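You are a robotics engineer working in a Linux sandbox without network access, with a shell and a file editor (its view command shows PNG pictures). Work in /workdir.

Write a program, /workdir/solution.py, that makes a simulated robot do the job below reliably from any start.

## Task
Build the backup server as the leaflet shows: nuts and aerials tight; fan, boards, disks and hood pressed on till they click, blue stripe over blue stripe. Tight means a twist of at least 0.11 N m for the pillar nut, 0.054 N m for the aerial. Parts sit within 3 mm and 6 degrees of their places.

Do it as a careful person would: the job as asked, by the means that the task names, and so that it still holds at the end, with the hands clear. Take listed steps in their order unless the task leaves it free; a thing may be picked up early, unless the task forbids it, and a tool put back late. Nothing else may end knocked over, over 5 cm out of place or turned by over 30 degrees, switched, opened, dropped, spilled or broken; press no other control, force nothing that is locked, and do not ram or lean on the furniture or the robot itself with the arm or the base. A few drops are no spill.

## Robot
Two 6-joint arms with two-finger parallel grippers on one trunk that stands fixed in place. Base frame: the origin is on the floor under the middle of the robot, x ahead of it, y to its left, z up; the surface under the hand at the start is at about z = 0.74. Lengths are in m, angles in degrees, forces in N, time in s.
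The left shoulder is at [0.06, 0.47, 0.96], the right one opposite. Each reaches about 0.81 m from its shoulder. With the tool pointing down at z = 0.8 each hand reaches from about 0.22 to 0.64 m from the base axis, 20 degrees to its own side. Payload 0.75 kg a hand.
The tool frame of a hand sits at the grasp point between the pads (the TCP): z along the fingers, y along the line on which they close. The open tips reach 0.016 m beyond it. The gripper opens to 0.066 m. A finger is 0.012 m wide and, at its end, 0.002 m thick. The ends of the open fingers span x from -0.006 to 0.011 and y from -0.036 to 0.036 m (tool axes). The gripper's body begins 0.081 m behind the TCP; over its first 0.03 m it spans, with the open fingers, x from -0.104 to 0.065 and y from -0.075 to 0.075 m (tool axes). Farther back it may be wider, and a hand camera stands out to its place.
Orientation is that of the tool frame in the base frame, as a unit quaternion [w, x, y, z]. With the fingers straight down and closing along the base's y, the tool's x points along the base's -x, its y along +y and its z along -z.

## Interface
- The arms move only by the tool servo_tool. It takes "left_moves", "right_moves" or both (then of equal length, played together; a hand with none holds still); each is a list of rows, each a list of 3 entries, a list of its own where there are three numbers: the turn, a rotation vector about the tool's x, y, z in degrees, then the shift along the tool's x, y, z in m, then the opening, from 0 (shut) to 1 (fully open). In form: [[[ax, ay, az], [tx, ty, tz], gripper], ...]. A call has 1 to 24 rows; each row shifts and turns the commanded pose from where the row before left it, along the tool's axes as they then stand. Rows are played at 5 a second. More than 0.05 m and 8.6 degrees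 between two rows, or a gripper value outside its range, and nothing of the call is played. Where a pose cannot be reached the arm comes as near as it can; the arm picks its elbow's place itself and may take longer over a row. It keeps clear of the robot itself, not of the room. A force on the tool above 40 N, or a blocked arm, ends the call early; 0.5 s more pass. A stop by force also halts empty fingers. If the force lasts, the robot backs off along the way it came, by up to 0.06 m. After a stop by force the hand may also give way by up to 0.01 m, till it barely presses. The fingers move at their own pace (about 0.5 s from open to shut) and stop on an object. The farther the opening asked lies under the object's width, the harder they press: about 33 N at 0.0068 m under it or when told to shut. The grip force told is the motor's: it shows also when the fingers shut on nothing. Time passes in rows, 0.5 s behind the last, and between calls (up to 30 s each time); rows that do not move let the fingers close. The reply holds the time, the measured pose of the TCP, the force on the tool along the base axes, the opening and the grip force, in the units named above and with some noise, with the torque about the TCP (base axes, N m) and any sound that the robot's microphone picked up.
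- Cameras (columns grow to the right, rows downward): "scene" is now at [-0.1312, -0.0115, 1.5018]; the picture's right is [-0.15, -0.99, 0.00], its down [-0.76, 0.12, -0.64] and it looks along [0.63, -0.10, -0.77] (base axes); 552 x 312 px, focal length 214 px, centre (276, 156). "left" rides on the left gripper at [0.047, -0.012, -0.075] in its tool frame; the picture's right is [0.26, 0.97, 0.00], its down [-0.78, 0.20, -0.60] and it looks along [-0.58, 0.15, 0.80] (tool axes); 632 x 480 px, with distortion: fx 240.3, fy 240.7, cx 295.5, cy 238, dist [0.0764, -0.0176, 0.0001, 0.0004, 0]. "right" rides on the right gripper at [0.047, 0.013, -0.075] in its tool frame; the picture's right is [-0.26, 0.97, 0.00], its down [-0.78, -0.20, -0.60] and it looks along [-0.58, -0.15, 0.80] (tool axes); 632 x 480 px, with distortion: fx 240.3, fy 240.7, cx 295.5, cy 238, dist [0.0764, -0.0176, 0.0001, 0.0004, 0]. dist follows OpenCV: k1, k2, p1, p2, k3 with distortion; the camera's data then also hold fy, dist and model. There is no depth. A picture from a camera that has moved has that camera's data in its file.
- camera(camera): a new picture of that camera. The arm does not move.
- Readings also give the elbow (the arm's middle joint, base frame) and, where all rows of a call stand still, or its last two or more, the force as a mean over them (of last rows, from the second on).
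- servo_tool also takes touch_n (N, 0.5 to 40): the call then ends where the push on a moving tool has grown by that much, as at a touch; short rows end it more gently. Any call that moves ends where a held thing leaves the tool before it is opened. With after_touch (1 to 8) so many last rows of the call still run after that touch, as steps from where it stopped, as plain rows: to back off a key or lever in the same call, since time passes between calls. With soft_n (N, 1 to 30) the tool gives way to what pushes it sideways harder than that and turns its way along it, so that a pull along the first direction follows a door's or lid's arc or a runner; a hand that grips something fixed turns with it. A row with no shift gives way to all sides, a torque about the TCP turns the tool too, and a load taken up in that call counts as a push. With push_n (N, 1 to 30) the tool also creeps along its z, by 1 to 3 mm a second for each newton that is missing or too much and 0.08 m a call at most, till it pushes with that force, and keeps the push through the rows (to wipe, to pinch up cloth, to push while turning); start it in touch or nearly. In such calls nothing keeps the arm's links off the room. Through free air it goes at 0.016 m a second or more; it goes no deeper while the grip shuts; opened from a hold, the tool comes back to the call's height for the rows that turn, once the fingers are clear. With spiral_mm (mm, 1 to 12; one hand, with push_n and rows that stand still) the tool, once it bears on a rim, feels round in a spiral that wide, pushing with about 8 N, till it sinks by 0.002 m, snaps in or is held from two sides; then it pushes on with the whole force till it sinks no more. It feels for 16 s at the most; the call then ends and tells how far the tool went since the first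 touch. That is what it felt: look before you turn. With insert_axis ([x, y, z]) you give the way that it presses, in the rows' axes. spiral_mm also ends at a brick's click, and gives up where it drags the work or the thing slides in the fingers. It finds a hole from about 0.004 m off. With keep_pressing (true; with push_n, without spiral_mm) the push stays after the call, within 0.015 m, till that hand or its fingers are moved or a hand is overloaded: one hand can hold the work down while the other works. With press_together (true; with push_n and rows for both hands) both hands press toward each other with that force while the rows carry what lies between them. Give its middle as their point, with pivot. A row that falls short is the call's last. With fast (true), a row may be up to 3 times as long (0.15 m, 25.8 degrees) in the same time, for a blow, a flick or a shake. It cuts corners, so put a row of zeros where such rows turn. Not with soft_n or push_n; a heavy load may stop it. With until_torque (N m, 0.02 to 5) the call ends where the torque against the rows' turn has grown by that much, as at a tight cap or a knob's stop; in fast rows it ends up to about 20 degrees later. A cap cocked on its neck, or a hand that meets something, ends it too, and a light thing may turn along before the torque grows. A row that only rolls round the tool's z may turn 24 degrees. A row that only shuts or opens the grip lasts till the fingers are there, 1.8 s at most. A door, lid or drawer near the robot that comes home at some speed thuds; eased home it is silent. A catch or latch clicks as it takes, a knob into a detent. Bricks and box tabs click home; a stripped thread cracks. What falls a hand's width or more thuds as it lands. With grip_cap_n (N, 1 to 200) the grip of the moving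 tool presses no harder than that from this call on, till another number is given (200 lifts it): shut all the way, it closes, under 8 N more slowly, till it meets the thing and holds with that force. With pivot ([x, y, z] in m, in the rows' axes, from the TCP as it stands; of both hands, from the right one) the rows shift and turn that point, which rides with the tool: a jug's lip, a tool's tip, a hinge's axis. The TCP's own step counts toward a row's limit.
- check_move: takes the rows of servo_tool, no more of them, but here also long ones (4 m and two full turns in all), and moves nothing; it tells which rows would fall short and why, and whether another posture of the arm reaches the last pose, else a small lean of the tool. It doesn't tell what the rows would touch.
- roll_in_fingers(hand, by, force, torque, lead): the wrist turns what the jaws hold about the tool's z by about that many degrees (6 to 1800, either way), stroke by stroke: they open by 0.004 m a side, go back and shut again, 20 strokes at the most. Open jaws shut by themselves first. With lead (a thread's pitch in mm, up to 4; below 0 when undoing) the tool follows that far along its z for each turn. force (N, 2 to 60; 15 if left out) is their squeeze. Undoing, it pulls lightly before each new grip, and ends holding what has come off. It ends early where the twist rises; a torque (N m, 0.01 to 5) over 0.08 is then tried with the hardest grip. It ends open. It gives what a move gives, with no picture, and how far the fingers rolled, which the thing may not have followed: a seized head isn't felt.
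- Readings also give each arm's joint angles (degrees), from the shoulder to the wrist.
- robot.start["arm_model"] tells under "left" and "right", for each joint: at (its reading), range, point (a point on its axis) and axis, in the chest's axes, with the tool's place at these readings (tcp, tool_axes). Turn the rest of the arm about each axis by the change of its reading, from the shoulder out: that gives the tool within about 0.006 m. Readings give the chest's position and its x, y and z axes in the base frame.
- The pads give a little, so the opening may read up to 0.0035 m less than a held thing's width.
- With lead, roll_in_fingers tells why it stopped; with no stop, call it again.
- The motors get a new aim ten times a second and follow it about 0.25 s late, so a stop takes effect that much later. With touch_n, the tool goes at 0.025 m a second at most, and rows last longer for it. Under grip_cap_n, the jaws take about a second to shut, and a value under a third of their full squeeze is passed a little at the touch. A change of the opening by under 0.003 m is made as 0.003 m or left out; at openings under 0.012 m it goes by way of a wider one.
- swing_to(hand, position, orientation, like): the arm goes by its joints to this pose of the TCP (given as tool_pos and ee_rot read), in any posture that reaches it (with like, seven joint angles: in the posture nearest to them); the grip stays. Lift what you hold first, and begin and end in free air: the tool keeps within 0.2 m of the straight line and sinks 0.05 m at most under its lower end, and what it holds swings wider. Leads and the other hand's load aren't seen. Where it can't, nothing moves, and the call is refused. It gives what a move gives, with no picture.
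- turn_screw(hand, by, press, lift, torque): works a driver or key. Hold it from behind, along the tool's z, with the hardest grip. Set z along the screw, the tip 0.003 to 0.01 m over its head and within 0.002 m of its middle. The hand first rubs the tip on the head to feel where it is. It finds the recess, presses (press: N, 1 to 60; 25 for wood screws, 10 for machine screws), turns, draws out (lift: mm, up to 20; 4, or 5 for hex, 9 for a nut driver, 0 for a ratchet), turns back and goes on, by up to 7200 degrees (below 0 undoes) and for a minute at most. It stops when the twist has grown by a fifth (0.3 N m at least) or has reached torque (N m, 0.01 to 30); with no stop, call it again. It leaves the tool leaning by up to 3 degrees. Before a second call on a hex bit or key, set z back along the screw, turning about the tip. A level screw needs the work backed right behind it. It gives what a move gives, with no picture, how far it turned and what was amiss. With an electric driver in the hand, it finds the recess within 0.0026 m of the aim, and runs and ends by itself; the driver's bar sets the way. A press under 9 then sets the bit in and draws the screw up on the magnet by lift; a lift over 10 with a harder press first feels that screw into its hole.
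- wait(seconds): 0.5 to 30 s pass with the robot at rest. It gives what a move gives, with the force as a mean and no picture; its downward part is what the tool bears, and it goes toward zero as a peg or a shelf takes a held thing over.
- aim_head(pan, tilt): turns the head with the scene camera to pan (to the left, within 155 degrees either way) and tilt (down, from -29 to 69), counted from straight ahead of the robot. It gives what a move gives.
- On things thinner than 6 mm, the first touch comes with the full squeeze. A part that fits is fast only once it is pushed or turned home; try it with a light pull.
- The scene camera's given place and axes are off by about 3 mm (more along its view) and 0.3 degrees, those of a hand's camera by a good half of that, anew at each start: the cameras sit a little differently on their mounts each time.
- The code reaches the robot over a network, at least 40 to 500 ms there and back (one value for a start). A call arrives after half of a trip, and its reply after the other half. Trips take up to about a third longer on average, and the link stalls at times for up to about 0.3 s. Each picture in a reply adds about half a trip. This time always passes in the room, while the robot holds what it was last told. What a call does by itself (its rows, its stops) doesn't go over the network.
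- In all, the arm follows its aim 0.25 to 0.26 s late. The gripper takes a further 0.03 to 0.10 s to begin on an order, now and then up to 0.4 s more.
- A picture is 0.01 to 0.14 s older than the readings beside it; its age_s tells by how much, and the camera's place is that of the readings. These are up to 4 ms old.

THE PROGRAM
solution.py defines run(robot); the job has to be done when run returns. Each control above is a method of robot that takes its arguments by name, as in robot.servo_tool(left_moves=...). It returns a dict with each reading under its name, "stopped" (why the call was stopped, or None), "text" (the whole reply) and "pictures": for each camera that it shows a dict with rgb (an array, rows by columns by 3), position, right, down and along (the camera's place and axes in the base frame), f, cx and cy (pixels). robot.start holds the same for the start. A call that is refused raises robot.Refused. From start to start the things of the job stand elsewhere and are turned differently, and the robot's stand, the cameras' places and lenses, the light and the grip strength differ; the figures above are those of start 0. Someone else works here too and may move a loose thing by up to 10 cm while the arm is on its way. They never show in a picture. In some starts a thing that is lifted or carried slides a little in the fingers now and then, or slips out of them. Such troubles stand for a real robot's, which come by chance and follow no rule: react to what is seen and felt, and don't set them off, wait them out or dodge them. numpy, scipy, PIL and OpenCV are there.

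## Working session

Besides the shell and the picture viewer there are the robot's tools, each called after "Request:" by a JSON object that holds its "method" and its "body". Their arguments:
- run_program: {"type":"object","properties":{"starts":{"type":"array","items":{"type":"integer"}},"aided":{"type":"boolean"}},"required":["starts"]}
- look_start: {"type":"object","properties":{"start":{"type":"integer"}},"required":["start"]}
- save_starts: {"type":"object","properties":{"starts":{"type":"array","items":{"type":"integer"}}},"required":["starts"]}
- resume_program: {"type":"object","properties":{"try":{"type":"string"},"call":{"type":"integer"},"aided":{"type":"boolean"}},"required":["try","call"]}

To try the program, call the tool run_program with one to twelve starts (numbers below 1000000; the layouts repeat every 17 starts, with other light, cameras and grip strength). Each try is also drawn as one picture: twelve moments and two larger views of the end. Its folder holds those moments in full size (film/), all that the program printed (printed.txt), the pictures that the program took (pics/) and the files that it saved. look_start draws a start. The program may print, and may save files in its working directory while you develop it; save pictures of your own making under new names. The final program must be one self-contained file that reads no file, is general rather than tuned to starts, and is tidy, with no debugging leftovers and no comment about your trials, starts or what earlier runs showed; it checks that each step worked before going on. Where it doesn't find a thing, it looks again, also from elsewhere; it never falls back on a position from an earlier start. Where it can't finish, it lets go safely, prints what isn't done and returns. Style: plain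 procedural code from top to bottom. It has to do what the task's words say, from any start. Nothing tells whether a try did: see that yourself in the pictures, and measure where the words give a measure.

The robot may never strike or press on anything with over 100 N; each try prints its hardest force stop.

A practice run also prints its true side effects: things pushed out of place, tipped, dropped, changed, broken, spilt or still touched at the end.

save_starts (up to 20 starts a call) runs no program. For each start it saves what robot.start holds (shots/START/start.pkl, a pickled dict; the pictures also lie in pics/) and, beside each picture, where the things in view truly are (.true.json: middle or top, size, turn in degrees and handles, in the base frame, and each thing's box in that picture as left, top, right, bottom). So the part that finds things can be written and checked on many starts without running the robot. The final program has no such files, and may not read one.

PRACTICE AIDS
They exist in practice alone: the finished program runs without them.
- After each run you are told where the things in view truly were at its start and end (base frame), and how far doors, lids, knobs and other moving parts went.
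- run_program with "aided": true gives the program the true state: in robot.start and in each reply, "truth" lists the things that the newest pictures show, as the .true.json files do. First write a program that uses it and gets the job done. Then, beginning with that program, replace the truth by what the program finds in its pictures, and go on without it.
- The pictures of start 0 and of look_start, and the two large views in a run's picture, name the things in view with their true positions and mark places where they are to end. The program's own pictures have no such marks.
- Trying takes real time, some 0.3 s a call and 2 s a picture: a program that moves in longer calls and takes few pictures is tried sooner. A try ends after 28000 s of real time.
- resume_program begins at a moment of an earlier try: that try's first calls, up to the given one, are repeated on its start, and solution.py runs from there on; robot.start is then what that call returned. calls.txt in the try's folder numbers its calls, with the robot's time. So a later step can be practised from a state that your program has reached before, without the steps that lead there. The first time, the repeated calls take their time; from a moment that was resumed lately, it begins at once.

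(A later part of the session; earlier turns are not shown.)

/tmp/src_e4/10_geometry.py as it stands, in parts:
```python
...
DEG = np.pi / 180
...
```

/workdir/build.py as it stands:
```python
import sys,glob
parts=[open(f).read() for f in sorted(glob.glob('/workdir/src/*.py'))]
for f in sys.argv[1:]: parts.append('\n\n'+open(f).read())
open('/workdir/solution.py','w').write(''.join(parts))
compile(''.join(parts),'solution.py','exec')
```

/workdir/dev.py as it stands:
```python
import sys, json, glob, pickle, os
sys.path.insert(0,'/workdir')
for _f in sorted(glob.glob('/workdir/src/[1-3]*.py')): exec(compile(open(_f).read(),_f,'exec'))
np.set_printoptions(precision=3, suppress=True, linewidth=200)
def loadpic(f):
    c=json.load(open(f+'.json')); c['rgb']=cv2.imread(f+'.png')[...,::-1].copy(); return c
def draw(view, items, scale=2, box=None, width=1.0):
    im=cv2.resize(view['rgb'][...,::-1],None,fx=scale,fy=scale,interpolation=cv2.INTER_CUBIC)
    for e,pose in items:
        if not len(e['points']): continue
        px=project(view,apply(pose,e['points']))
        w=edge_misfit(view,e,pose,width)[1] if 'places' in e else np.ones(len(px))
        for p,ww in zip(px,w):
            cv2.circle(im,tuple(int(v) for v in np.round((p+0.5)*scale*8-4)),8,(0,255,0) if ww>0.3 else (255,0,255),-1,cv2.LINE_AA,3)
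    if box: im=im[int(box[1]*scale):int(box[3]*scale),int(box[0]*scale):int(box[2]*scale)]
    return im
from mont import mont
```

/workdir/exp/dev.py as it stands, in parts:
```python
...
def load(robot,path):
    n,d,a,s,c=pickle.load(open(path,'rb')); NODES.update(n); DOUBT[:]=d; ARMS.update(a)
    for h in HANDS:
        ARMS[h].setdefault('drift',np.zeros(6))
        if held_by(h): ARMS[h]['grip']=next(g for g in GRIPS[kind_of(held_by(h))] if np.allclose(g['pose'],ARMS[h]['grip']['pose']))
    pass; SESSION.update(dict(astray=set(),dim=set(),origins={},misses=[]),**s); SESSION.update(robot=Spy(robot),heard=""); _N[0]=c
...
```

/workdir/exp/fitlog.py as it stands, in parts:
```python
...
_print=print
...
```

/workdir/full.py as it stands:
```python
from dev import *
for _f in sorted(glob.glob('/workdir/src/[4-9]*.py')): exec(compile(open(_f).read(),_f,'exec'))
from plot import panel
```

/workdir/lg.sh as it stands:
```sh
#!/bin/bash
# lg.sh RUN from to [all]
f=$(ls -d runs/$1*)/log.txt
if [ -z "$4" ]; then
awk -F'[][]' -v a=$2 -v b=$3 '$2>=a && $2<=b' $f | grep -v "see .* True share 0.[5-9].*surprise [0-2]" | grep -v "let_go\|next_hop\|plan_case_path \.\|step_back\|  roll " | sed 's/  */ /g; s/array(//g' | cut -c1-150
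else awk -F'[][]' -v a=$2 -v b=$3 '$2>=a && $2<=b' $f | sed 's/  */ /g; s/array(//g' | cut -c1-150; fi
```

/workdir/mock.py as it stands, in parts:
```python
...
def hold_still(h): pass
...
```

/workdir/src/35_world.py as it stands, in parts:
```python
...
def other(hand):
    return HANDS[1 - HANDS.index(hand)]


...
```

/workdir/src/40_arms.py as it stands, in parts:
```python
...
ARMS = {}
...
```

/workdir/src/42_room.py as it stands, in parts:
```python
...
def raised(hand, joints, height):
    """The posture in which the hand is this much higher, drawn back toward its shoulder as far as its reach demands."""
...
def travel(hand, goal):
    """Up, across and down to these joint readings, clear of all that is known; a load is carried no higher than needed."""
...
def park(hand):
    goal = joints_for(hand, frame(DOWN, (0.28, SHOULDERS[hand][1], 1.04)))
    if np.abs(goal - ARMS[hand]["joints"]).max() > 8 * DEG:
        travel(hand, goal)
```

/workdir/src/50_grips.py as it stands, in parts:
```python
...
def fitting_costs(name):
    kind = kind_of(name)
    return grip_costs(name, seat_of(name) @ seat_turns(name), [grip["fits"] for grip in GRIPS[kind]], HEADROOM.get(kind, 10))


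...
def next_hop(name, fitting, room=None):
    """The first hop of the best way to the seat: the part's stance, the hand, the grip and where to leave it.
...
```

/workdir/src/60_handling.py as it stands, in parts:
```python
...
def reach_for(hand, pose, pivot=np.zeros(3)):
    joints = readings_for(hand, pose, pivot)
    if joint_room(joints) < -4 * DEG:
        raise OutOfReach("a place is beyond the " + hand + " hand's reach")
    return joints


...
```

```bash
cd /workdir && ./lg.sh 050_start62 137 392 all | grep  "see case\|see card\|pick [lr]\|put [lr]\|take_again [lr]\|see heat" | cut -c1-120 | awk 'NR<90'
```

```text
[137] see case True share 0.66 n 832 surprise 0.6 [ 0.1 -0. 0.1 -0.1 -0. 0. ]
[137] see heat sink True share 0.77 n 587 surprise 0.4 [ 0.2 -0.2 -0.6 0.1 -0.1 -0. ]
[137] pick left nut 1 [ 280 235 745 -160 82] lean -67 w 15 at [ 0. 0. 28.]
[148] put left [ 272 258 740 -135 0]
[157] pick left nut 1 [ 273 260 740 -135 0] lean 0 w 15 at [ 0. 0. 29.]
[170] see case True share 0.66 n 909 surprise 0.9 [-0.5 -0.9 0. -0.1 0.2 -0. ]
[172] see case True share 0.69 n 815 surprise 0.9 [-0.1 0.1 -0.2 -0.1 -0. 0. ]
[181] take_again left nut 1
[183] see case True share 0.68 n 718 surprise 0.7 [-0.4 0. 0.1 -0. 0.1 0.6]
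[190] take_again left nut 1
[192] see case True share 0.66 n 719 surprise 1.4 [-0.8 -1.9 0.3 -0. 0. 0. ]
[199] take_again left nut 1
[201] see case True share 0.66 n 723 surprise 1.5 [-0.6 -2.1 0.3 -0.1 0. -0.1]
[207] take_again left nut 1
[209] see case True share 0.66 n 737 surprise 2.7 [-2.6 -3. 0. -0.1 0. -0.9]
[216] take_again left nut 1
[218] see case True share 0.67 n 743 surprise 2.6 [-2.3 -3.3 0.2 -0.1 0. -0.2]
[224] take_again left nut 1
[226] see case True share 0.65 n 734 surprise 2.7 [-2. -3.6 0.1 -0. 0.1 0.4]
[232] take_again left nut 1
[234] see case True share 0.67 n 733 surprise 1.4 [-1.3 -1.8 0.1 -0. 0. 0. ]
[250] pick left nut 2 [226 209 744 -27 81] lean -67 w 15 at [ 0. 0. 28.]
[261] put left [ 272 270 740 -135 0]
[272] pick left nut 2 [ 274 271 740 -135 0] lean 0 w 15 at [ 0. 0. 29.]
[289] see case True share 0.65 n 1019 surprise 1.8 [-0.4 -1.5 -0. 0.2 0. -0.5]
[291] see case True share 0.67 n 979 surprise 0.6 [ 0.2 0.1 0. 0. -0. 0. ]
[299] take_again left nut 2
[301] see case True share 0.66 n 1003 surprise 0.5 [ 0.2 0. 0.1 0.1 -0. 0.4]
[308] take_again left nut 2
[310] see case True share 0.65 n 985 surprise 0.7 [-0. -0.6 0. 0.1 -0. -0.2]
[317] take_again left nut 2
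[319] see case True share 0.65 n 992 surprise 0.5 [-0. -0.5 0.1 0.1 -0. -0.2]
[325] take_again left nut 2
[327] see case True share 0.65 n 1000 surprise 2.0 [-1.3 -1.4 0.2 0. -0. 1.6]
[333] take_again left nut 2
[335] see case True share 0.65 n 1002 surprise 2.1 [-2. -2.1 0.2 0. 0. 0.9]
[341] take_again left nut 2
[343] see case True share 0.65 n 1007 surprise 2.0 [-1.9 -1.6 -0.2 0. 0.1 1.3]
[349] take_again left nut 2
[351] see case True share 0.64 n 1002 surprise 2.2 [-2.6 -1.7 0.2 0. 0. 0.8]
[367] pick left fan [272 137 740 105 0] lean 0 w 46 at [0. 0. 7.]
[380] see case True share 0.70 n 659 surprise 3.3 [-2.4 -3. 0.1 -0.3 0.1 0.8]
[380] see heat sink True share 0.65 n 151 surprise 1.3 [ 0.1 -0. -0.3 -0.3 -0. -0. ]
[382] see case True share 0.68 n 690 surprise 1.3 [-0.3 0. 0.2 0. -0.1 0. ]
[382] see heat sink True share 0.60 n 136 surprise 0.9 [ 0.1 0. -0.1 -0.1 -0. -0.1]
[391] see case True share 0.72 n 795 surprise 0.9 [-0.1 -0.3 -0.2 -0. 0. 0. ]
[391] see heat sink True share 0.67 n 159 surprise 0.7 [ 0. -0. -0.2 0. 0. -0. ]
[391] pick left wireless card [347 227 753 -79 0] lean 0 w 4 at [ 0. 0. 25.]
```

```bash
cd /workdir && ./lg.sh 050_start63 810 948 | cut -c1-160
```

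```text
[815] BUILT aerial 1 True calls 92 real 155 true [0.351, 0.129, 0.882] yaw 169.0 tilt 0 est-true [-5. 1. -1.]
[815] CHECKPOINT done aerial 1 call 815
[815] pick left aerial 2 [ 316 -144 755 -55 0] lean -30 w 10 at [ 0. 0. 55.]
[828] pick done 14s ('F [-0.7 1.7 1.4] T [-0.1 -0.08 0.04] w 8.8 sq 33', [ 1.1, -0. , 0.8, 0. , 0. , -0. ]))
[830] held aerial 2 [ 1.1 -0. -0.3 0. 0.1 -0. ] true [0.321, -0.147, 0.823] yaw -86.0 tilt 0 est-true [-5. 3. 1.]
[830] line_up left [75 52 89 75 0] 0.0118
[833] see aerial 2 True share 0.76 n 79 surprise 4.0 [-1. -0.3 -0.9 -0.1 0.5 0. ]
[833] held aerial 2 [ 1.9 -0.1 0.2 0.1 0.5 -0.1] true [0.466, 0.225, 0.917] yaw 89.0 tilt 0 est-true [-4. 0. 2.]
[835] held aerial 2 [ 2.2 -0.1 0.4 0.2 0.3 -0.1] true [0.466, 0.224, 0.893] yaw 88.0 tilt 1 est-true [-4. 1. 2.]
[836] line_up done 13s [ 2.2 -0.1 0.4 0.2 0.3 -0.1]
[837] push to 5.3 2N -> [-0.6 0.5 11.2] [-0.4 0.4 0.4] F [ 5.5 -2.5 3.8] T [ 0.1 0.04 -0.01] w 8.5 sq 33
[839] push to 7.7 2N -> [ 2. 1.5 10.8] [-0.2 -0.3 0.2] F [ 3.2 -1.3 11.2] T [0.06 0.16 0. ] w 8.5 sq 33
[841] push to 7.7 2N -> [-0.4 -1.1 7.1] [-0. -0.1 -0.1] F [ 7.7 -4.5 10.1] T [ 0.02 0.08 -0.01] w 8.5 sq 33
[841] start_thread left [75 51 89 75 0]
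[842] push to 3.4 0N -> [-0.1 -1.1 6.9] [-0.1 0.1 -0.2] F [ 5.1 -7. 11.6] T [0.1 0.08 0. ] w 8.5 sq 33
[842] PRINT Setback with the aerial 2: the aerial 2 does not stay on its stud
[842] CHECKPOINT setback3 call 842
[843] set_down aerial 2
[843] put left [ 548 246 740 -120 0]
[845] <servo_tool> stopped in row 9 (left hand): the held thing left the tool; the commanded pose is now the measured one ['stopped in row 9 (left han
[846] lose aerial 2
[846] PRINT Setback with the aerial 2: the aerial 2 is not where it was
[846] CHECKPOINT setback4 call 846
[865] find_small aerial 2 .
[865] find_small done 4s False
[883] find_small aerial 2 .
[883] find_small done 6s (None, [503., 202., 831.]), np.float64(0.15), 'true [0.379, 0.202, 0.882] yaw -84.0 tilt 0 est-true [ 85. -14. -44.]')
[883] plan_case_path done 3s 
[883] pick left aerial 2 [ 506 191 831 -172 81] lean -45 w 10 at [ 0. 0. 55.]
[887] see aerial 2 False share 0.30 n 71 surprise 2.3 [-2.4 1.4 1.3 0.5 0. 0.1]
[887] see aerial 2 False share 0.41 n 94 surprise 5.9 [-3.1 6.2 1.4 -2.1 -0.2 0.1]
[887] see aerial 2 False share 0.41 n 94 surprise 5.3 [-3.2 6.2 1.4 -2.1 -0.2 0.1]
[887] lose aerial 2
[887] PRINT Setback with the aerial 2: the aerial 2 is not where it was
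[887] CHECKPOINT setback5 call 887
[907] find_small aerial 2 .
[907] find_small done 4s (None, [427., 170., 843.]), np.float64(-0.05), 'true [0.379, 0.202, 0.882] yaw -84.0 tilt 0 est-true [ 86. -15. -41.]')
[907] plan_case_path done 3s 
[907] pick left aerial 2 [ 427 170 843 -157 93] lean -68 w 10 at [ 0. 0. 55.]
[910] see aerial 2 True share 0.45 n 123 surprise 4.1 [ 2.1 2.1 -3.2 -1. 0.2 0.1]
[912] see aerial 2 True share 0.45 n 131 surprise 1.1 [-0.2 -0.2 0.2 -0.1 -0. 0. ]
[920] PRINT Setback with the aerial 2: the fingers do not get round the aerial 2
[920] CHECKPOINT setback6 call 920
[921] plan_case_path done 2s 
[921] pick left aerial 2 [ 424 171 842 -156 93] lean -68 w 10 at [ 0. 0. 55.]
[926] see aerial 2 True share 0.46 n 131 surprise 0.6 [-0.1 -0.1 0.1 -0. 0. 0. ]
[934] PRINT Setback with the aerial 2: the fingers do not get round the aerial 2
[934] CHECKPOINT setback7 call 934
[935] plan_case_path done 3s 
[935] pick left aerial 2 [ 424 171 842 -156 93] lean -68 w 10 at [ 0. 0. 55.]
[938] see aerial 2 True share 0.47 n 127 surprise 0.9 [ 0.4 0.2 -0.2 -0.1 0. 0. ]
[940] see aerial 2 True share 0.45 n 131 surprise 1.6 [-0.1 -0.1 0.4 -0. 0.1 0. ]
[948] PRINT Setback with the aerial 2: the fingers do not get round the aerial 2
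[948] CHECKPOINT setback8 call 948
```

```bash
cd /workdir && ./lg.sh 050_start63 280 330 | cut -c1-160 | head -40; echo ....; ./lg.sh 050_start63 385 430 | cut -c1-160
```

```text
[280] held nut 2 [-0.5 -0.2 1.4 -0.1 -3.2 -0.1] true [0.274, 0.112, 0.786] yaw 89.0 tilt 4 est-true [-3. 2. 0.]
[286] put done 15s F [ 2.8 -2.8 -3.3] T [ 0.04 -0.11 0.04] w 24.5 sq 0
[286] pick left nut 2 [ 271 111 740 -120 0] lean 0 w 15 at [ 0. 0. 29.]
[293] pick done 10s ('F [ 1.2 -0.1 6.2] T [ 0.09 0.03 -0.08] w 14.5 sq 34', [-0.2, -0. , 0.2, 0. , -0.2, 0. ]))
[294] <servo_tool> stopped in row 6 (left hand): the held thing left the tool; the commanded pose is now the measured one ['stopped in row 6 (left han
[295] lose nut 2
[295] PRINT Setback with the nut 2: the nut 2 is not where it was
[295] CHECKPOINT setback1 call 295
[314] find_small nut 2 .
[314] find_small done 1s (None, [284., 101., 744.]), np.float64(0.14), 'true [0.274, 0.108, 0.747] yaw 61.0 tilt 81 est-true [-4. 2. -0.]')
[314] pick left nut 2 [284 101 744 147 82] lean -82 w 15 at [ 0. 0. 28.]
[324] pick done 16s ('F [ 1.4 -2.2 -0.1] T [ 0.03 0. -0.09] w 14.5 sq 33', [-0.3, 0. , 0.2, 0. , -0. , -0. ]))
[326] held nut 2 [ 0.8 0. 0.7 -0. -4. -0.2] true [0.275, 0.107, 0.776] yaw 61.0 tilt 82 est-true [-5. 1. 1.]
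[326] put left [272 94 744 90 82]
[328] held nut 2 [ 0.9 -0. 0.8 -0. -4.3 -0.2] true [0.277, 0.108, 0.776] yaw 4.0 tilt 81 est-true [-4. 2. 0.]
....
[385] push to 3.4 2N -> [ 0.2 -1.2 6.7] [ 0.2 -0.7 -0.2] F [ 2.8 -3.1 10.9] T [ 0.11 0.08 -0.02] w 14.5 sq 33
[387] push to 3.4 2N -> [ 0.5 -0.3 6.9] [ 0.3 -0.8 -0. ] F [ 2.4 -0.6 8.8] T [-0.06 -0.08 -0.02] w 14.5 sq 34
[389] push to 3.4 2N -> [-0.1 -1.1 7.1] [ 0.3 -0.5 -0. ] F [ 4.2 -1.3 8.3] T [ 0.11 -0.03 -0.07] w 14.5 sq 33
[390] line_up left [ -33 44 26 -105 0] 0.0118
[392] held nut 2 [ 1.5 -0.4 3.9 0.6 -1. -0. ] true [0.39, 0.149, 0.824] yaw -127.0 tilt 0 est-true [-3. 1. 2.]
[394] held nut 2 [ 1.6 -0.5 3.9 0.5 -1. -0. ] true [0.391, 0.149, 0.794] yaw -128.0 tilt 0 est-true [-3. 1. 3.]
[396] line_up done 8s [ 1.6 -0.5 3.9 0.5 -1. -0. ]
[397] push to 5.3 2N -> [ 1.5 -1.8 9.5] [ 0.1 -0.6 -0.3] F [-0.5 -0.3 11.5] T [ 0.09 0.17 -0.02] w 14.5 sq 33
[399] push to 6.0 2N -> [-0.9 0.3 9.5] [ 0.4 -0.6 -0.2] F [ 0.4 -0.5 10. ] T [ 0. 0.04 -0.05] w 14.5 sq 33
[401] push to 6.0 2N -> [-1.5 1.8 9.8] [ 0.5 -0.7 -0.4] F [ 5.7 -4.1 1.9] T [ 0.03 0.01 -0.07] w 14.5 sq 33
[403] push to 6.3 2N -> [ 0.2 -1. 6.8] [ 0.2 -0.4 0.1] F [-2.1 0.5 2.4] T [-0.11 -0.17 0.01] w 14.5 sq 33
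[403] start_thread left [ -33 43 26 -105 0]
[404] push to 3.4 0N -> [ 0.2 -1.1 6.8] [ 0.1 -0.2 0.2] F [-5.3 4. 4.9] T [ 0.06 -0.17 -0.03] w 14.5 sq 33
[404] PRINT Setback with the nut 2: the nut 2 does not stay on its stud
[404] CHECKPOINT setback2 call 404
[405] set_down nut 2
[405] put left [356 222 740 0 0]
[409] held nut 2 [ 1.6 -0.4 3.8 0.5 -1.2 -0. ] true [0.36, 0.22, 0.786] yaw -63.0 tilt 0 est-true [-4. 2. 2.]
[416] put done 24s F [-0.3 0. -4. ] T [-0.04 -0.03 0. ] w 24.5 sq 0
[416] pick left nut 2 [356 221 740 0 0] lean 0 w 15 at [ 0. 0. 29.]
[426] pick done 12s ('F [-0.3 1.6 2.4] T [ 0. -0.03 0.05] w 14.5 sq 33', [-0.5, -0. , 0.7, 0. , -0.1, -0. ]))
[428] held nut 2 [-0.8 -0.1 1.1 0.3 -0.3 -0. ] true [0.36, 0.218, 0.788] yaw -63.0 tilt 0 est-true [-5. 2. 0.]
[428] line_up left [-33 44 26 75 0] 0.0118
```

```bash
cd /workdir && ./lg.sh 050_start67 398 445 | cut -c1-160 ; echo ....; ./lg.sh 050_start67 715 800 | cut -c1-160
```

```text
[405] pick done 11s ('F [-1.7 0.9 3.2] T [ 0.05 -0.07 0.04] w 44.8 sq 33', [ 0.2, -0. , 1.1, 0. , 0.1, -0. ]))
[407] held fan [-0.7 -0. 0.6 -0.1 -0.1 0.1] true [0.302, 0.367, 0.779] yaw -29.0 tilt 1 est-true [3. 2. 0.]
[407] line_up left [ 0 0 22 0 0] 0.0066
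[409] see fan True share 0.42 n 148 surprise 1.0 [-0. -0.2 0.1 -0.2 -0.1 -0.1]
[409] see case True share 0.73 n 684 surprise 3.8 [ 0.2 3.4 0.1 0.3 -0.1 -1.4]
[409] held fan [-0.7 0. 0.5 -0.1 0.1 0.1] true [0.398, 0.077, 0.824] yaw 9.0 tilt 1 est-true [ 1. -1. -0.]
[411] see fan False share 0.30 n 140 surprise 0.5 [ 0. -0. -0.1 0.1 0.1 -0. ]
[411] see fan False share 0.35 n 106 surprise 2.1 [-0. -2.4 2.1 14.6 0.1 0.1]
[411] held fan [-0.7 0. 0.5 -0.1 0.1 0.1] true [0.396, 0.079, 0.798] yaw 7.0 tilt 1 est-true [ 1. -0. -0.]
[411] line_up done 8s [-0.7 0. 0.5 -0.1 0.1 0.1]
[412] push to 0.1 2N -> [-2.8 0.5 0.7] [0.3 0.3 0.2] F [ 3.5 -3.2 8.5] T [0.16 0.08 0.01] w 44.8 sq 32
[413] push to 0.0 9N -> [-2.8 1.2 -0.2] [-0. -0.1 -0.2] F [-4.1 1.9 8.6] T [ 0.16 -0.12 0.07] w 44.8 sq 34
[414] push to 0.0 14N -> [-3.2 0.6 -0. ] [0.5 0.4 0.3] F [ 3.9 -4.9 5.9] T [0.06 0.11 0.03] w 44.8 sq 33
[415] push to 0.0 19N -> [-3.3 0.9 -0.4] [ 0.1 0.1 -0.2] F [-2.1 3.4 20.8] T [-0.01 0.03 0. ] w 44.8 sq 34
[416] push to 0.0 24N -> [-3.4 0.9 -0.7] [ 0.3 0.1 -0.1] F [ 2. -2.3 31.8] T [ 0.33 0.26 -0.03] w 44.8 sq 33
[417] push to 0.0 29N -> [-3.5 1. -0.7] [-0.2 0. -0.2] F [-0.9 2. 31.6] T [ 0.19 0.13 -0.05] w 44.8 sq 33
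[418] push to 0.0 33N -> [-3.5 1. -0.7] [ 0.1 0.1 -0.1] F [ 3. -3.7 27.5] T [ 0.19 0.29 -0.03] w 44.8 sq 33
[418] PRINT Setback with the fan: the fan does not go home
[418] CHECKPOINT setback1 call 418
[419] set_down fan
[419] put left [ 272 102 740 -165 0]
[421] held fan [-0.7 0. 0.4 -0.1 0.1 0.1] true [0.272, 0.101, 0.775] yaw 15.0 tilt 0 est-true [ 2. 2. -0.]
[427] put done 14s F [ 0.1 0.3 -3.6] T [-0.06 -0.02 -0.01] w 55.9 sq 0
[427] pick left fan [ 273 101 740 -165 0] lean 0 w 46 at [0. 0. 7.]
[435] pick done 9s ('F [-0.7 0.5 4.1] T [0.07 0. 0.02] w 44.8 sq 32', [-0.1, -0. , -0.8, 0. , -0. , -0. ]))
[437] held fan [ 0.1 0. -1. 0.2 -0.4 0. ] true [0.272, 0.101, 0.777] yaw 16.0 tilt 0 est-true [ 2. 3. -0.]
[437] line_up left [ 0 0 22 90 0] 0.0066
[439] see fan True share 0.44 n 148 surprise 1.0 [-0. -0.1 -0.1 -0. -0.3 0. ]
[439] held fan [ 0. 0.1 -0.9 0.2 -0.1 0. ] true [0.399, 0.08, 0.825] yaw 98.0 tilt 0 est-true [ 1. 0. -0.]
[441] see fan True share 0.34 n 149 surprise 0.3 [ 0. -0. -0.1 -0.1 -0. 0. ]
[441] held fan [ 0. 0. -0.8 0.1 -0.1 -0. ] true [0.396, 0.08, 0.797] yaw 97.0 tilt 0 est-true [1. 1. 0.]
[444] line_up done 11s [ 0. 0. -0.8 0.1 -0.1 -0. ]
[445] push to 0.1 2N -> [0.1 0.5 0.6] [ 0. -0.1 -0.1] F [ 1.8 -1.6 10.5] T [0.05 0.06 0.01] w 44.8 sq 33
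....
[716] held hood [ 0.5 0. -0.5 0. 0.3 0.1] true [0.428, 0.085, 0.84] yaw 7.0 tilt 0 est-true [ 0. -0. -1.]
[720] WATCH hood [-0.6 0.4 38.7 -0.2 0.5 -0. ] -> [-0.2 -1. 34.4 -0.7 0.5 -0.3]
[722] held hood [ 0.5 0. -0.3 0.1 0.2 0.1] true [0.426, 0.085, 0.814] yaw 7.0 tilt 0 est-true [ 1. -1. -0.]
[724] line_up done 24s [ 0.5 0. -0.3 0.1 0.2 0.1]
[725] push to 9.1 0N -> [-0.6 -0.8 5.4] [-0.2 0.1 0.1] F [-2.6 -5.3 0.3] T [ 0.09 -0.03 0.09] w 15.5 sq 33
[726] push to 0.4 3N -> [1.4 1. 1.7] [ 0.1 -0.7 0.3] F [2.1 6.6 7.1] T [-0.05 0.28 -0.09] w 15.5 sq 33
[727] push to 0.0 9N -> [-0.3 -0.2 2.1] [ 0.1 -0. 0.3] F [1.5 1.9 0.8] T [ 0.11 -0.44 0. ] w 15.5 sq 33
[728] push to 0.0 14N -> [-0.1 0.4 1.6] [ 0.4 -0.3 0. ] F [ 2.7 4.2 14.3] T [-0.13 0. 0.06] w 15.5 sq 33
[729] push to 0.0 19N -> [0.2 0.5 1.6] [ 0.3 -0.2 0.1] F [ 0.2 0.7 18.1] T [ 0.03 -0.45 -0.07] w 15.5 sq 33
[730] <servo_tool> None ['heard: snap']
[730] push to 0.0 24N -> [-0.1 0.6 0.4] [0.1 0.1 0.3] F [ 2.7 8. 24.2] T [-0.28 -0.27 -0.05] w 15.5 sq 33
[734] BUILT hood True calls 34 real 64 true [0.428, 0.084, 0.802] yaw 7.0 tilt 0 est-true [ 1. 0. -1.]
[734] CHECKPOINT done hood call 734
[734] pick left aerial 1 [ 303 -115 754 -90 0] lean -20 w 10 at [ 0. 0. 55.]
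[750] PRINT Setback with the aerial 1: the fingers do not get round the aerial 1
[750] CHECKPOINT setback2 call 750
[751] pick left aerial 1 [ 303 -114 754 -75 1] lean -20 w 10 at [ 0. 0. 55.]
[773] pick done 26s ('F [ 1.3 -2.5 3.7] T [0.19 0.01 0.01] w 8.5 sq 33', [ 0.5, -0. , -0. , 0. , -0. , -0. ]))
[775] held aerial 1 [ 0.4 0. -0.1 0.5 -0.4 -0.2] true [0.311, -0.122, 0.832] yaw -89.0 tilt 0 est-true [-2. 2. -0.]
[775] line_up left [-75 52 89 90 0] 0.0118
[778] held aerial 1 [ 0.6 0. -0. 0.3 -0.5 -0.1] true [0.344, 0.127, 0.921] yaw 83.0 tilt 2 est-true [1. 0. 1.]
[780] held aerial 1 [ 0.7 -0. 0. 0.2 -0.5 -0.1] true [0.344, 0.127, 0.889] yaw 82.0 tilt 1 est-true [ 1. 0. -0.]
[783] line_up done 14s [ 0.7 -0. 0. 0.2 -0.5 -0.1]
[784] push to 5.3 2N -> [-0.6 1.7 9.2] [-0.5 0.2 -0.1] F [-0.9 1.8 12.9] T [-0.08 -0.1 -0.07] w 8.5 sq 33
[786] push to 5.7 2N -> [-0.3 -0.6 8. ] [-0.1 0.4 -0.3] F [ 3.9 -5.4 -0.5] T [-0.04 0.02 -0.01] w 8.5 sq 32
[788] push to 5.7 2N -> [-0.1 -1.1 7.1] [-0.2 0.6 -0.1] F [ 2.7 -3.4 -1.3] T [-0.17 -0.05 -0.06] w 8.5 sq 33
[788] start_thread left [-75 51 89 90 0]
[789] push to 3.4 0N -> [-0.1 -2.1 5.5] [ 0.1 -0. -0.1] F [-8.3 9.6 3.5] T [ 0. -0.1 0.03] w 8.5 sq 33
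[792] start_thread done 7s F [ 0.4 -1. -2.7] T [-0.06 -0.03 0.04] w 19.6 sq 0
[792] pick left aerial 1 [348 128 840 6 0] lean 0 w 9 at [ 0. 0. 68.]
```

```bash
cd /workdir && cat an_mv6.py; python3 an_mv6.py 050_start67 734 773
```

```text
from full import *
import sys,pickle,glob
np.set_printoptions(precision=2,suppress=True,linewidth=200)
def loadm(run):
    out=[]
    with open(run+'/moves.pkl','rb') as f:
        while True:
            try: out.append(pickle.load(f))
            except EOFError: return out
if __name__=='__main__':
  for m in loadm(glob.glob('runs/'+sys.argv[1]+'*')[0]):
    if int(sys.argv[2])<=m['n']<=int(sys.argv[3]):
        J=jacobian(m['hand'],m['goal'])[:3]
        print(m['n'],m['by'][:6],'want',np.round(J@(m['goal']-m['q0'])/MM,1),'err',np.round(J@(m['got']-m['goal'])/MM,1),'dq',((m['goal']-m['q0'])/DEG)[:3],'eq',((m['got']-m['goal'])/DEG)[[0,1,2,4]],'lead',((m['aim']-m['goal'])/DEG)[:3])
736 travel want [-482.9  -90.4  -60. ] err [ 1.3 -0.3  0.4] dq [-68.09 -81.06  71.01] eq [ 0.2   0.12 -0.16 -0.15] lead [-0.25 -0.91 -0.17]
739 travel want [-520.1 -504.8 -368.6] err [ 6.4 -4.  -2.8] dq [-60.81  77.6  -71.49] eq [ 0.32  2.07 -3.43  1.38] lead [ 0.38 -1.11  1.61]
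741 pick want [ -6.1   5.  -22.6] err [ 7.  -5.9 10.1] dq [-0.23 -0.38  5.13] eq [ 0.15  0.56 -2.88  0.91] lead [ 0.03 -3.31  1.84]
743 settle want [ -7.6   5.3 -10. ] err [ 4.4 -5.1  6.7] dq [-0.23 -0.37  2.45] eq [ 0.18  0.5  -2.04  0.48] lead [-0.03 -3.5   2.05]
744 settle want [-4.4  5.1 -6.7] err [ 5.4 -4.9  6.8] dq [-0.18 -0.5   2.04] eq [ 0.18  0.5  -2.08  0.43] lead [-0.1  -3.65  2.24]
745 settle want [-5.4  4.9 -6.8] err [ 5.3 -5.4  5.6] dq [-0.18 -0.5   2.08] eq [ 0.16  0.48 -1.75 -0.12] lead [-0.16 -3.77  2.4 ]
746 settle want [-5.3  5.4 -5.6] err [ 1.6 -4.   5. ] dq [-0.16 -0.48  1.75] eq [-0.05  0.42 -1.67  0.64] lead [-0.2  -3.88  2.54]
747 settle want [-1.6  4.  -5. ] err [ 6.7 -1.7  5.6] dq [ 0.05 -0.42  1.67] eq [ 0.49  0.43 -1.83  0.87] lead [ 0.6  -3.96  2.67]
748 settle want [-6.7  1.7 -5.6] err [ 4.4 -5.5  6.4] dq [-0.49 -0.43  1.83] eq [ 0.1   0.4  -1.77  0.05] lead [-0.29 -4.03  2.79]
749 settle want [-4.4  5.5 -6.4] err [ 2.9 -4.3  6.3] dq [-0.1  -0.4   1.77] eq [ 0.07  0.36 -1.76  0.57] lead [-0.28 -4.08  2.89]
750 pick want [ -3.4   5.8 -39.1] err [ 1.1 -1.  -7.3] dq [-0.07  2.    3.69] eq [ 0.08  1.39 -1.36  0.52] lead [-0.22 -1.72  2.81]
751 rise want [-0.5  1.5 40.1] err [ 5.1 -7.5  4.4] dq [ 0.   -2.87 -2.27] eq [-0.02  1.66 -3.97  1.45] lead [ 0.2  -3.82  1.01]
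754 travel want [-6.5  0.4 22.8] err [ 4.3 -4.2 -5.9] dq [-2.29 -2.7   0.56] eq [ 0.27  2.57 -3.87  1.81] lead [ 0.28 -1.36  2.27]
756 pick want [ -4.9   5.9 -19.2] err [ 4.7 -4.8  1.2] dq [-0.29 -1.72  7.2 ] eq [ 0.23  1.66 -3.4   1.6 ] lead [-0.08 -3.84  2.49]
758 settle want [-5.3  4.1 -1.2] err [ 5.1 -3.8  2.7] dq [-0.3  -1.56  3.2 ] eq [ 0.2   0.72 -1.76  0.2 ] lead [-0.18 -4.04  2.7 ]
759 settle want [-5.1  3.8 -2.7] err [ 4.7 -3.8  3.9] dq [-0.2  -0.72  1.76] eq [ 0.19  0.7  -1.95  0.51] lead [-0.25 -4.24  2.9 ]
760 settle want [-4.7  3.8 -3.9] err [ 2.7 -4.4  4.7] dq [-0.19 -0.7   1.95] eq [ 0.07  0.59 -1.89  0.59] lead [-0.3  -4.4   3.06]
761 settle want [-2.7  4.4 -4.7] err [ 2.  -4.5  4.7] dq [-0.07 -0.59  1.89] eq [ 0.    0.59 -1.9   0.67] lead [-0.3  -4.54  3.2 ]
762 settle want [-2.   4.5 -4.7] err [ 3.  -5.9  6.1] dq [-0.   -0.59  1.9 ] eq [-0.    0.54 -1.98  0.28] lead [ 0.12 -4.67  3.33]
763 settle want [-3.   5.9 -6.1] err [ 2.8 -5.   5.8] dq [ 0.   -0.54  1.98] eq [ 0.01  0.39 -1.66  0.21] lead [ 0.14 -4.75  3.44]
764 settle want [-2.8  5.  -5.8] err [ 2.6 -4.6  5.4] dq [-0.01 -0.39  1.66] eq [ 0.04  0.31 -1.45  0.12] lead [ 0.16 -4.78  3.56]
765 pick want [ -3.1   6.  -38.2] err [ 1.7 -2.  -3.8] dq [-0.04  1.97  3.49] eq [ 0.06  0.88 -0.94 -0.1 ] lead [-0.2  -2.03  3.48]
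766 settle want [-1.7  2.   3.8] err [ 0.8 -1.3  3.6] dq [-0.06 -0.88  0.94] eq [ 0.05  0.12 -0.92  0.8 ] lead [-0.2  -4.55  3.38]
767 settle want [-0.8  1.3 -3.6] err [ 2.5 -2.7  4.5] dq [-0.05 -0.12  0.92] eq [ 0.02  0.08 -0.93  0.21] lead [-0.21 -4.54  3.56]
768 settle want [-2.5  2.7 -4.5] err [ 1.5 -2.8  4.5] dq [-0.02 -0.08  0.93] eq [ 0.04  0.04 -0.82  0.19] lead [-0.22 -4.51  3.72]
769 settle want [-1.5  2.8 -4.5] err [ 1.6 -3.2  4.8] dq [-0.04 -0.04  0.82] eq [ 0.03  0.03 -0.83  0.09] lead [-0.22 -4.47  3.86]
770 settle want [-1.6  3.2 -4.8] err [ 1.3 -2.8  4.6] dq [-0.03 -0.03  0.83] eq [ 0.03  0.01 -0.81  0.22] lead [-0.23 -4.44  3.98]
771 settle want [-1.3  2.8 -4.6] err [ 2.  -2.6  4. ] dq [-0.03 -0.01  0.81] eq [ 0.03  0.01 -0.66 -0.03] lead [-0.23 -3.09  4.1 ]
772 settle want [-2.   2.6 -4. ] err [0.4 0.6 0.6] dq [-0.03 -0.01  0.66] eq [ 0.06  0.12 -0.41  0.61] lead [-0.24 -3.05  4.21]
```

```bash
cd /workdir && python3 an_mv6.py 050_start67 700 736 | cut -c1-170; echo; python3 an_mv6.py 050_start67 773 900 | cut -c1-170 | head -40; sed -n 735,741p runs/050_start67/calls.txt
```

```text
702 travel want [-406.5  170.2  -57.5] err [-6.5 -8.7  0.1] dq [ 36.44 -75.54  66.47] eq [-2.52 -1.52  1.1   0.06] lead [ 0.56 -1.91  1.8 ]
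704 travel want [-227.9  583.8 -272.6] err [-0.  -1.4 -1.9] dq [ 53.47  50.21 -15.07] eq [-0.07  0.13  0.2   0.01] lead [ 0.34 -0.27 -0.93]
706 pick want [ -3.2  -0.1 -25.1] err [ 0.1 -0.9 -1.1] dq [-0.07  2.54  1.29] eq [-0.07  0.07  0.16 -0.07] lead [-0.25 -0.32 -0.15]
708 pick want [ -1.5   1.4 -20.1] err [-0.1  1.2 -0.6] dq [0.22 2.66 0.23] eq [ 0.05  0.12 -0.07 -0.17] lead [ 0.38 -0.34 -0.17]
709 settle want [ 0.1 -1.2  0.6] err [-0.7 -0.9 -1.8] dq [-0.05 -0.12  0.07] eq [-0.04  0.12 -0.04  0.01] lead [-0.24 -1.75 -0.16]
710 settle want [0.7 0.9 1.8] err [-1.1  1.4 -0.3] dq [ 0.04 -0.12  0.04] eq [ 0.24  0.08 -0.02  0.1 ] lead [ 0.39 -1.8  -0.13]
711 settle want [ 1.1 -1.4  0.3] err [ 0.   0.  -0.2] dq [-0.24 -0.08  0.02] eq [ 0.04  0.06 -0.03  0.11] lead [-0.32 -1.82 -0.52]
713 rise want [-1.2 -0.3 29.6] err [-0.  -1.4 -2.6] dq [-0.   -3.86 -0.66] eq [-0.    0.29  0.17  0.17] lead [-0.01 -2.14 -1.11]
715 travel want [-137.8  178.2   -5.4] err [-0.2  1.8 -6.6] dq [ 15.38  29.69 -61.62] eq [ 0.06  1.21 -1.23  0.33] lead [-0.27 -0.61 -0.44]
718 travel want [  91.9 -272.5 -200. ] err [-0.6 -2.8 -0.6] dq [-18.8   50.23 -26.58] eq [-0.7  -0.67  0.95 -1.99] lead [-0.07 -1.06  0.65]
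720 travel want [-251.4  226.3   58.1] err [-5.3 -8.4  0.2] dq [ 21.78 -47.79  23.98] eq [-2.2  -1.42  1.01 -0.13] lead [ 0.65 -1.81  1.7 ]
721 line_u want [ -1.3  -0.5 -16.1] err [-2.4  0.9 -5.6] dq [0.05 0.1  3.17] eq [ 0.2   0.39  0.22 -0.28] lead [ 0.31 -0.86 -0.19]
723 settle want [1.5 0.  2.3] err [ 2.7 -2.3 -0.9] dq [-0.1   0.02 -0.41] eq [-0.3   0.12 -0.16  0.24] lead [-0.36 -2.06 -1.18]
724 settle want [-2.7  2.3  0.9] err [-0.9  0.8 -0.5] dq [ 0.3  -0.12  0.16] eq [ 0.08  0.12 -0.21  0.08] lead [ 0.34 -3.07 -0.27]
733 rise want [-0.5 -0.6 29.8] err [-0.7 -0.3  0.7] dq [ 0.   -2.34 -1.29] eq [-0.03 -0.55  0.91 -0.62] lead [ 0.03 -2.59 -0.92]
736 travel want [-482.9  -90.4  -60. ] err [ 1.3 -0.3  0.4] dq [-68.09 -81.06  71.01] eq [ 0.2   0.12 -0.16 -0.15] lead [-0.25 -0.91 -0.17]

774 rise want [-0.3  0.8 30.1] err [ 4.9 -6.4  5.4] dq [ 0.   -2.09 -1.83] eq [ 0.13  1.23 -3.28  1.22] lead [ 0.16 -4.32  1.78]
777 travel want [-21.  246.8 122.4] err [-3.4  1.   0.7] dq [ 12.39 -20.85  20.59] eq [ 0.09 -0.33  0.46  0.28] lead [ 0.6  -3.96  3.49]
779 line_u want [  1.4   2.2 -27.5] err [-2.8 -1.1 -4.8] dq [-0.14  0.68  4.15] eq [-0.16  0.38  0.35 -0.3 ] lead [-0.22 -1.43  3.33]
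781 settle want [2.5 1.6 2.5] err [-0.  1.  2.] dq [ 0.21 -0.52  0.29] eq [ 0.17 -0.49  0.38 -0.19] lead [ 0.63 -3.98  3.2 ]
782 settle want [ 0. -1. -2.] err [ 1.7 -5.8  0.4] dq [-0.17  0.49 -0.38] eq [-0.2   0.72 -1.44  0.19] lead [-0.22 -1.43  0.94]
783 settle want [-1.7  5.8 -0.4] err [-0.2  0.7  0.8] dq [ 0.2  -0.72  1.44] eq [ 0.12 -0.44  0.51 -0.42] lead [ 0.62 -3.99  3.34]
792 rise want [-2.1  2.4 50.4] err [ 2.2 -4.1  5.3] dq [-0.   -2.23 -5.93] eq [-0.05  0.02 -1.28  0.17] lead [ 0.2  -3.8   1.15]
796 travel want [-4.2  8.2 -1.8] err [-2.1  1.1 -1. ] dq [  4.06 -12.31  19.25] eq [-0.02 -0.61  1.12 -0.86] lead [ 0.57 -3.67  3.31]
798 pick want [  2.2  -2.2 -22.1] err [-2.8  0.5 -7. ] dq [-0.13  2.19  1.  ] eq [-0.2   0.1   1.24 -1.17] lead [-0.16 -1.36  3.09]
800 settle want [ 2.5 -0.5  7.4] err [ 3.  -2.   5.9] dq [ 0.22 -0.15 -1.23] eq [ 0.11 -0.4  -0.56 -0.14] lead [ 0.64 -3.52  0.98]
801 settle want [-3.   2.  -5.9] err [-3.5  1.7 -7.8] dq [-0.11  0.4   0.56] eq [-0.2   0.37  1.   -0.46] lead [-0.13 -1.32  3.13]
802 settle want [ 3.5 -1.7  7.8] err [ 0.3 -2.2  4.2] dq [ 0.2  -0.37 -1.  ] eq [-0.17 -0.39 -0.24 -0.14] lead [ 0.65 -3.54  1.09]
803 settle want [-0.3  2.2 -4.2] err [-1.7  1.8 -6.7] dq [0.17 0.39 0.24] eq [ 0.02  0.51  0.55 -0.14] lead [ 0.71 -1.39  3.02]
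804 settle want [ 1.7 -1.8  6.7] err [ 1.3 -0.5  4.6] dq [-0.02 -0.51 -0.55] eq [-0.01 -0.64  0.07 -0.4 ] lead [ 0.32 -3.59  1.08]
805 settle want [-1.3  0.5 -4.6] err [ 0.5 -1.4 -0.4] dq [ 0.01  0.64 -0.07] eq [-0.02  0.21 -0.25 -0.05] lead [ 0.3  -1.42  1.1 ]
806 pick want [ -0.8   1.7 -17.5] err [-2.7  2.4 -4.4] dq [0.02 0.87 2.17] eq [ 0.   -0.15  1.14 -0.65] lead [ 0.28 -1.56  2.99]
807 settle want [ 2.7 -2.4  4.4] err [ 0.2 -0.1 -0.9] dq [-0.    0.15 -1.14] eq [-0.01  0.09  0.03 -0.13] lead [ 0.27 -1.57  1.3 ]
819 settle want [0.7 0.8 0.3] err [-1.9  2.3 -0. ] dq [ 0.05 -0.34  0.46] eq [-0.   -0.48  0.76 -0.21] lead [ 0.62 -3.48  3.02]
820 settle want [ 1.9 -2.3  0. ] err [ 0.3 -0.8  0.1] dq [ 0.    0.48 -0.76] eq [-0.02 -0.   -0.02 -0.19] lead [ 0.26 -1.44  1.09]
828 settle want [-1.8  3.6 -0.9] err [-0.6  0.4 -0.5] dq [ 0.33 -0.6   1.16] eq [ 0.02 -0.23  0.46 -0.45] lead [ 0.61 -3.3   2.84]
838 settle want [0.7 3.7 0.6] err [-1.7  0.2 -0.6] dq [ 0.3  -0.46  0.59] eq [-0.23 -0.18  0.39 -0.19] lead [ 0.6  -3.2   2.67]
839 settle want [ 1.7 -0.2  0.6] err [ 1.3 -2.7 -0.2] dq [ 0.23  0.18 -0.39] eq [ 0.03  0.43 -0.62  0.04] lead [ 0.7  -1.38  0.94]
840 settle want [-1.3  2.7  0.2] err [-3.4  0.7  0. ] dq [-0.03 -0.43  0.62] eq [-0.34 -0.4   0.61 -0.07] lead [-0.05 -3.35  2.83]
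841 settle want [ 3.4 -0.7 -0. ] err [ 0.4 -1.  -0.5] dq [ 0.34  0.4  -0.61] eq [-0.1   0.1  -0.06 -0.24] lead [ 0.78 -1.46  1.08]
858 rise want [-1.4  1.6 40.4] err [ 0.6 -1.6  1.3] dq [ 0.   -2.34 -4.43] eq [-0.01 -0.13 -0.06 -0.36] lead [ 0.4  -3.27  1.2 ]
861 travel want [-135.3 -241.7  -94.4] err [  6.1   0.3 -16.8] dq [-18.78  35.45 -40.69] eq [ 0.44  2.65 -2.28  0.9 ] lead [ 0.28 -1.8   2.8 ]
863 pick want [-5.4 -1.9 -8.7] err [ 9.  -4.6  8.4] dq [-0.55 -0.95  4.15] eq [ 0.47  1.11 -3.55  1.59] lead [-0.07 -4.1   3.03]
865 settle want [-9.3  3.9 -8.2] err [ 6.4 -3.5  1.8] dq [-0.51 -0.94  3.17] eq [ 0.32  1.07 -2.23  0.51] lead [-0.26 -4.3   3.23]
866 settle want [-6.4  3.5 -1.8] err [ 4.6 -4.   2.6] dq [-0.32 -1.07  2.23] eq [ 0.17  0.96 -2.18  0.56] lead [-0.36 -4.48  3.42]
867 settle want [-4.6  4.  -2.6] err [ 3.9 -4.7  3.4] dq [-0.17 -0.96  2.18] eq [ 0.16  0.91 -2.18  0.48] lead [-0.38 -4.64  3.57]
868 settle want [-3.9  4.7 -3.4] err [ 3.6 -4.3  5.3] dq [-0.16 -0.91  2.18] eq [ 0.16  0.56 -1.83  0.41] lead [-0.4  -4.77  3.71]
869 settle want [-3.6  4.3 -5.3] err [ 4.7 -3.5  5.6] dq [-0.16 -0.56  1.83] eq [ 0.1   0.53 -1.89  0.56] lead [-0.42 -4.89  3.84]
870 settle want [-4.7  3.5 -5.6] err [ 3.6 -4.1  7.3] dq [-0.1  -0.53  1.89] eq [ 0.09  0.5  -2.18  0.95] lead [-0.42 -4.98  3.96]
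871 settle want [-3.6  4.1 -7.3] err [ 4.2 -5.9 10.3] dq [-0.09 -0.5   2.18] eq [ 0.1   0.46 -2.48  0.76] lead [-0.41 -5.04  4.06]
872 pick want [ -4.7   7.5 -43. ] err [ 1.4  0.  -6.2] dq [-0.1   2.06  4.05] eq [ 0.11  1.03 -0.99  0.46] lead [-0.37 -2.49  3.96]
873 settle want [-1.4 -0.   6.2] err [ 3.2 -3.1  2.4] dq [-0.11 -1.03  0.99] eq [ 0.11  0.68 -1.71  0.62] lead [-0.35 -4.83  3.86]
874 settle want [-3.2  3.1 -2.4] err [ 2.7 -4.4  6.4] dq [-0.11 -0.68  1.71] eq [ 0.08  0.13 -1.14 -0.08] lead [-0.37 -5.01  4.03]
875 settle want [-2.7  4.4 -6.4] err [ 2.7 -0.4  4.4] dq [-0.08 -0.13  1.14] eq [ 0.09  0.08 -1.09  1.05] lead [-0.39 -4.96  4.18]
876 settle want [-2.7  0.4 -4.4] err [ 1.8 -3.2  5.1] dq [-0.09 -0.08  1.09] eq [ 0.06  0.04 -0.83  0.02] lead [-0.4  -4.92  4.33]
877 settle want [-1.8  3.2 -5.1] err [ 1.5 -0.6  2.3] dq [-0.06 -0.04  0.83] eq [ 0.07  0.01 -0.42  0.24] lead [-0.41 -4.87  4.47]
735 1313.7 s servo_tool
736 1314.9 s servo_tool
737 1316.1 s servo_tool
738 1321.6 s servo_tool
739 1323.8 s servo_tool
740 1323.9 s camera
741 1325.8 s servo_tool
```

```bash
cd /workdir && cat exp/e_res.py; cat > exp/e_txt.py <<'EOF'
def run(robot):
    load(robot,'/workdir/runs/050_start67/ck_done_hood.pkl')
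    global take_readings
    _tr=take_readings
    def take_readings(r):
        _print(_N[0],r['text']); return _tr(r)
    _send=send
    def send2(h,aims):
        _print('AIMS',h,np.array([aims[0],aims[len(aims)//3],aims[2*len(aims)//3],aims[-1]])/DEG, (np.array(aims)/DEG).min(0),(np.array(aims)/DEG).max(0))
        return _send(h,aims)
    globals()['send']=send2
    stance,hand,grip,target=next_hop('aerial 1',fitting_costs('aerial 1'))
    tool=stance@grip['pose']
    park(other(hand))
    travel(hand, raised(hand, reach_for(hand, tool), 0.06))
    g=ARMS[hand]['joints'].copy()
    _print('aim-joints',(ARMS[hand]['aim']-g)/DEG)
    hold_still(hand)
    _print('after hold',(ARMS[hand]['joints']-g)/DEG, (ARMS[hand]['aim']-ARMS[hand]['joints'])/DEG)
EOF
python3 build.py exp/dev.py exp/fitlog.py exp/e_txt.py
```

```text
def run(robot):
    load(robot,'/workdir/runs/048_start58/ck_setback1.pkl')
    hand,name='left','processor'; SESSION['astray'].clear()
    step_back()
    g=[g for g in GRIPS[name] if g['lean']==0]
    g=min(g,key=lambda g:ease(hand,pose_of(name)@g['pose']))
    for up in (4,3,2,1.5,1,0):
        set_width(hand,0.05)
        move(hand,[raised(hand,reach_for(hand,pose_of(name)@g['pose']),0.02)],6*MM); look(hand,name)
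        goal=reach_for(hand,above(pose_of(name)@g['pose'],up*MM)); move(hand,[goal],6*MM); settle(hand,goal,0.5*MM)
        z0=apply(between(name,hand),TIP)[2]/MM
        set_width(hand,0); z=apply(between(name,hand),TIP)[2]/MM
        print('up',up,'tip z %.1f %.1f'%(z0,z),state(hand))
    set_width(hand,0.05); rise(hand,0.03)
```

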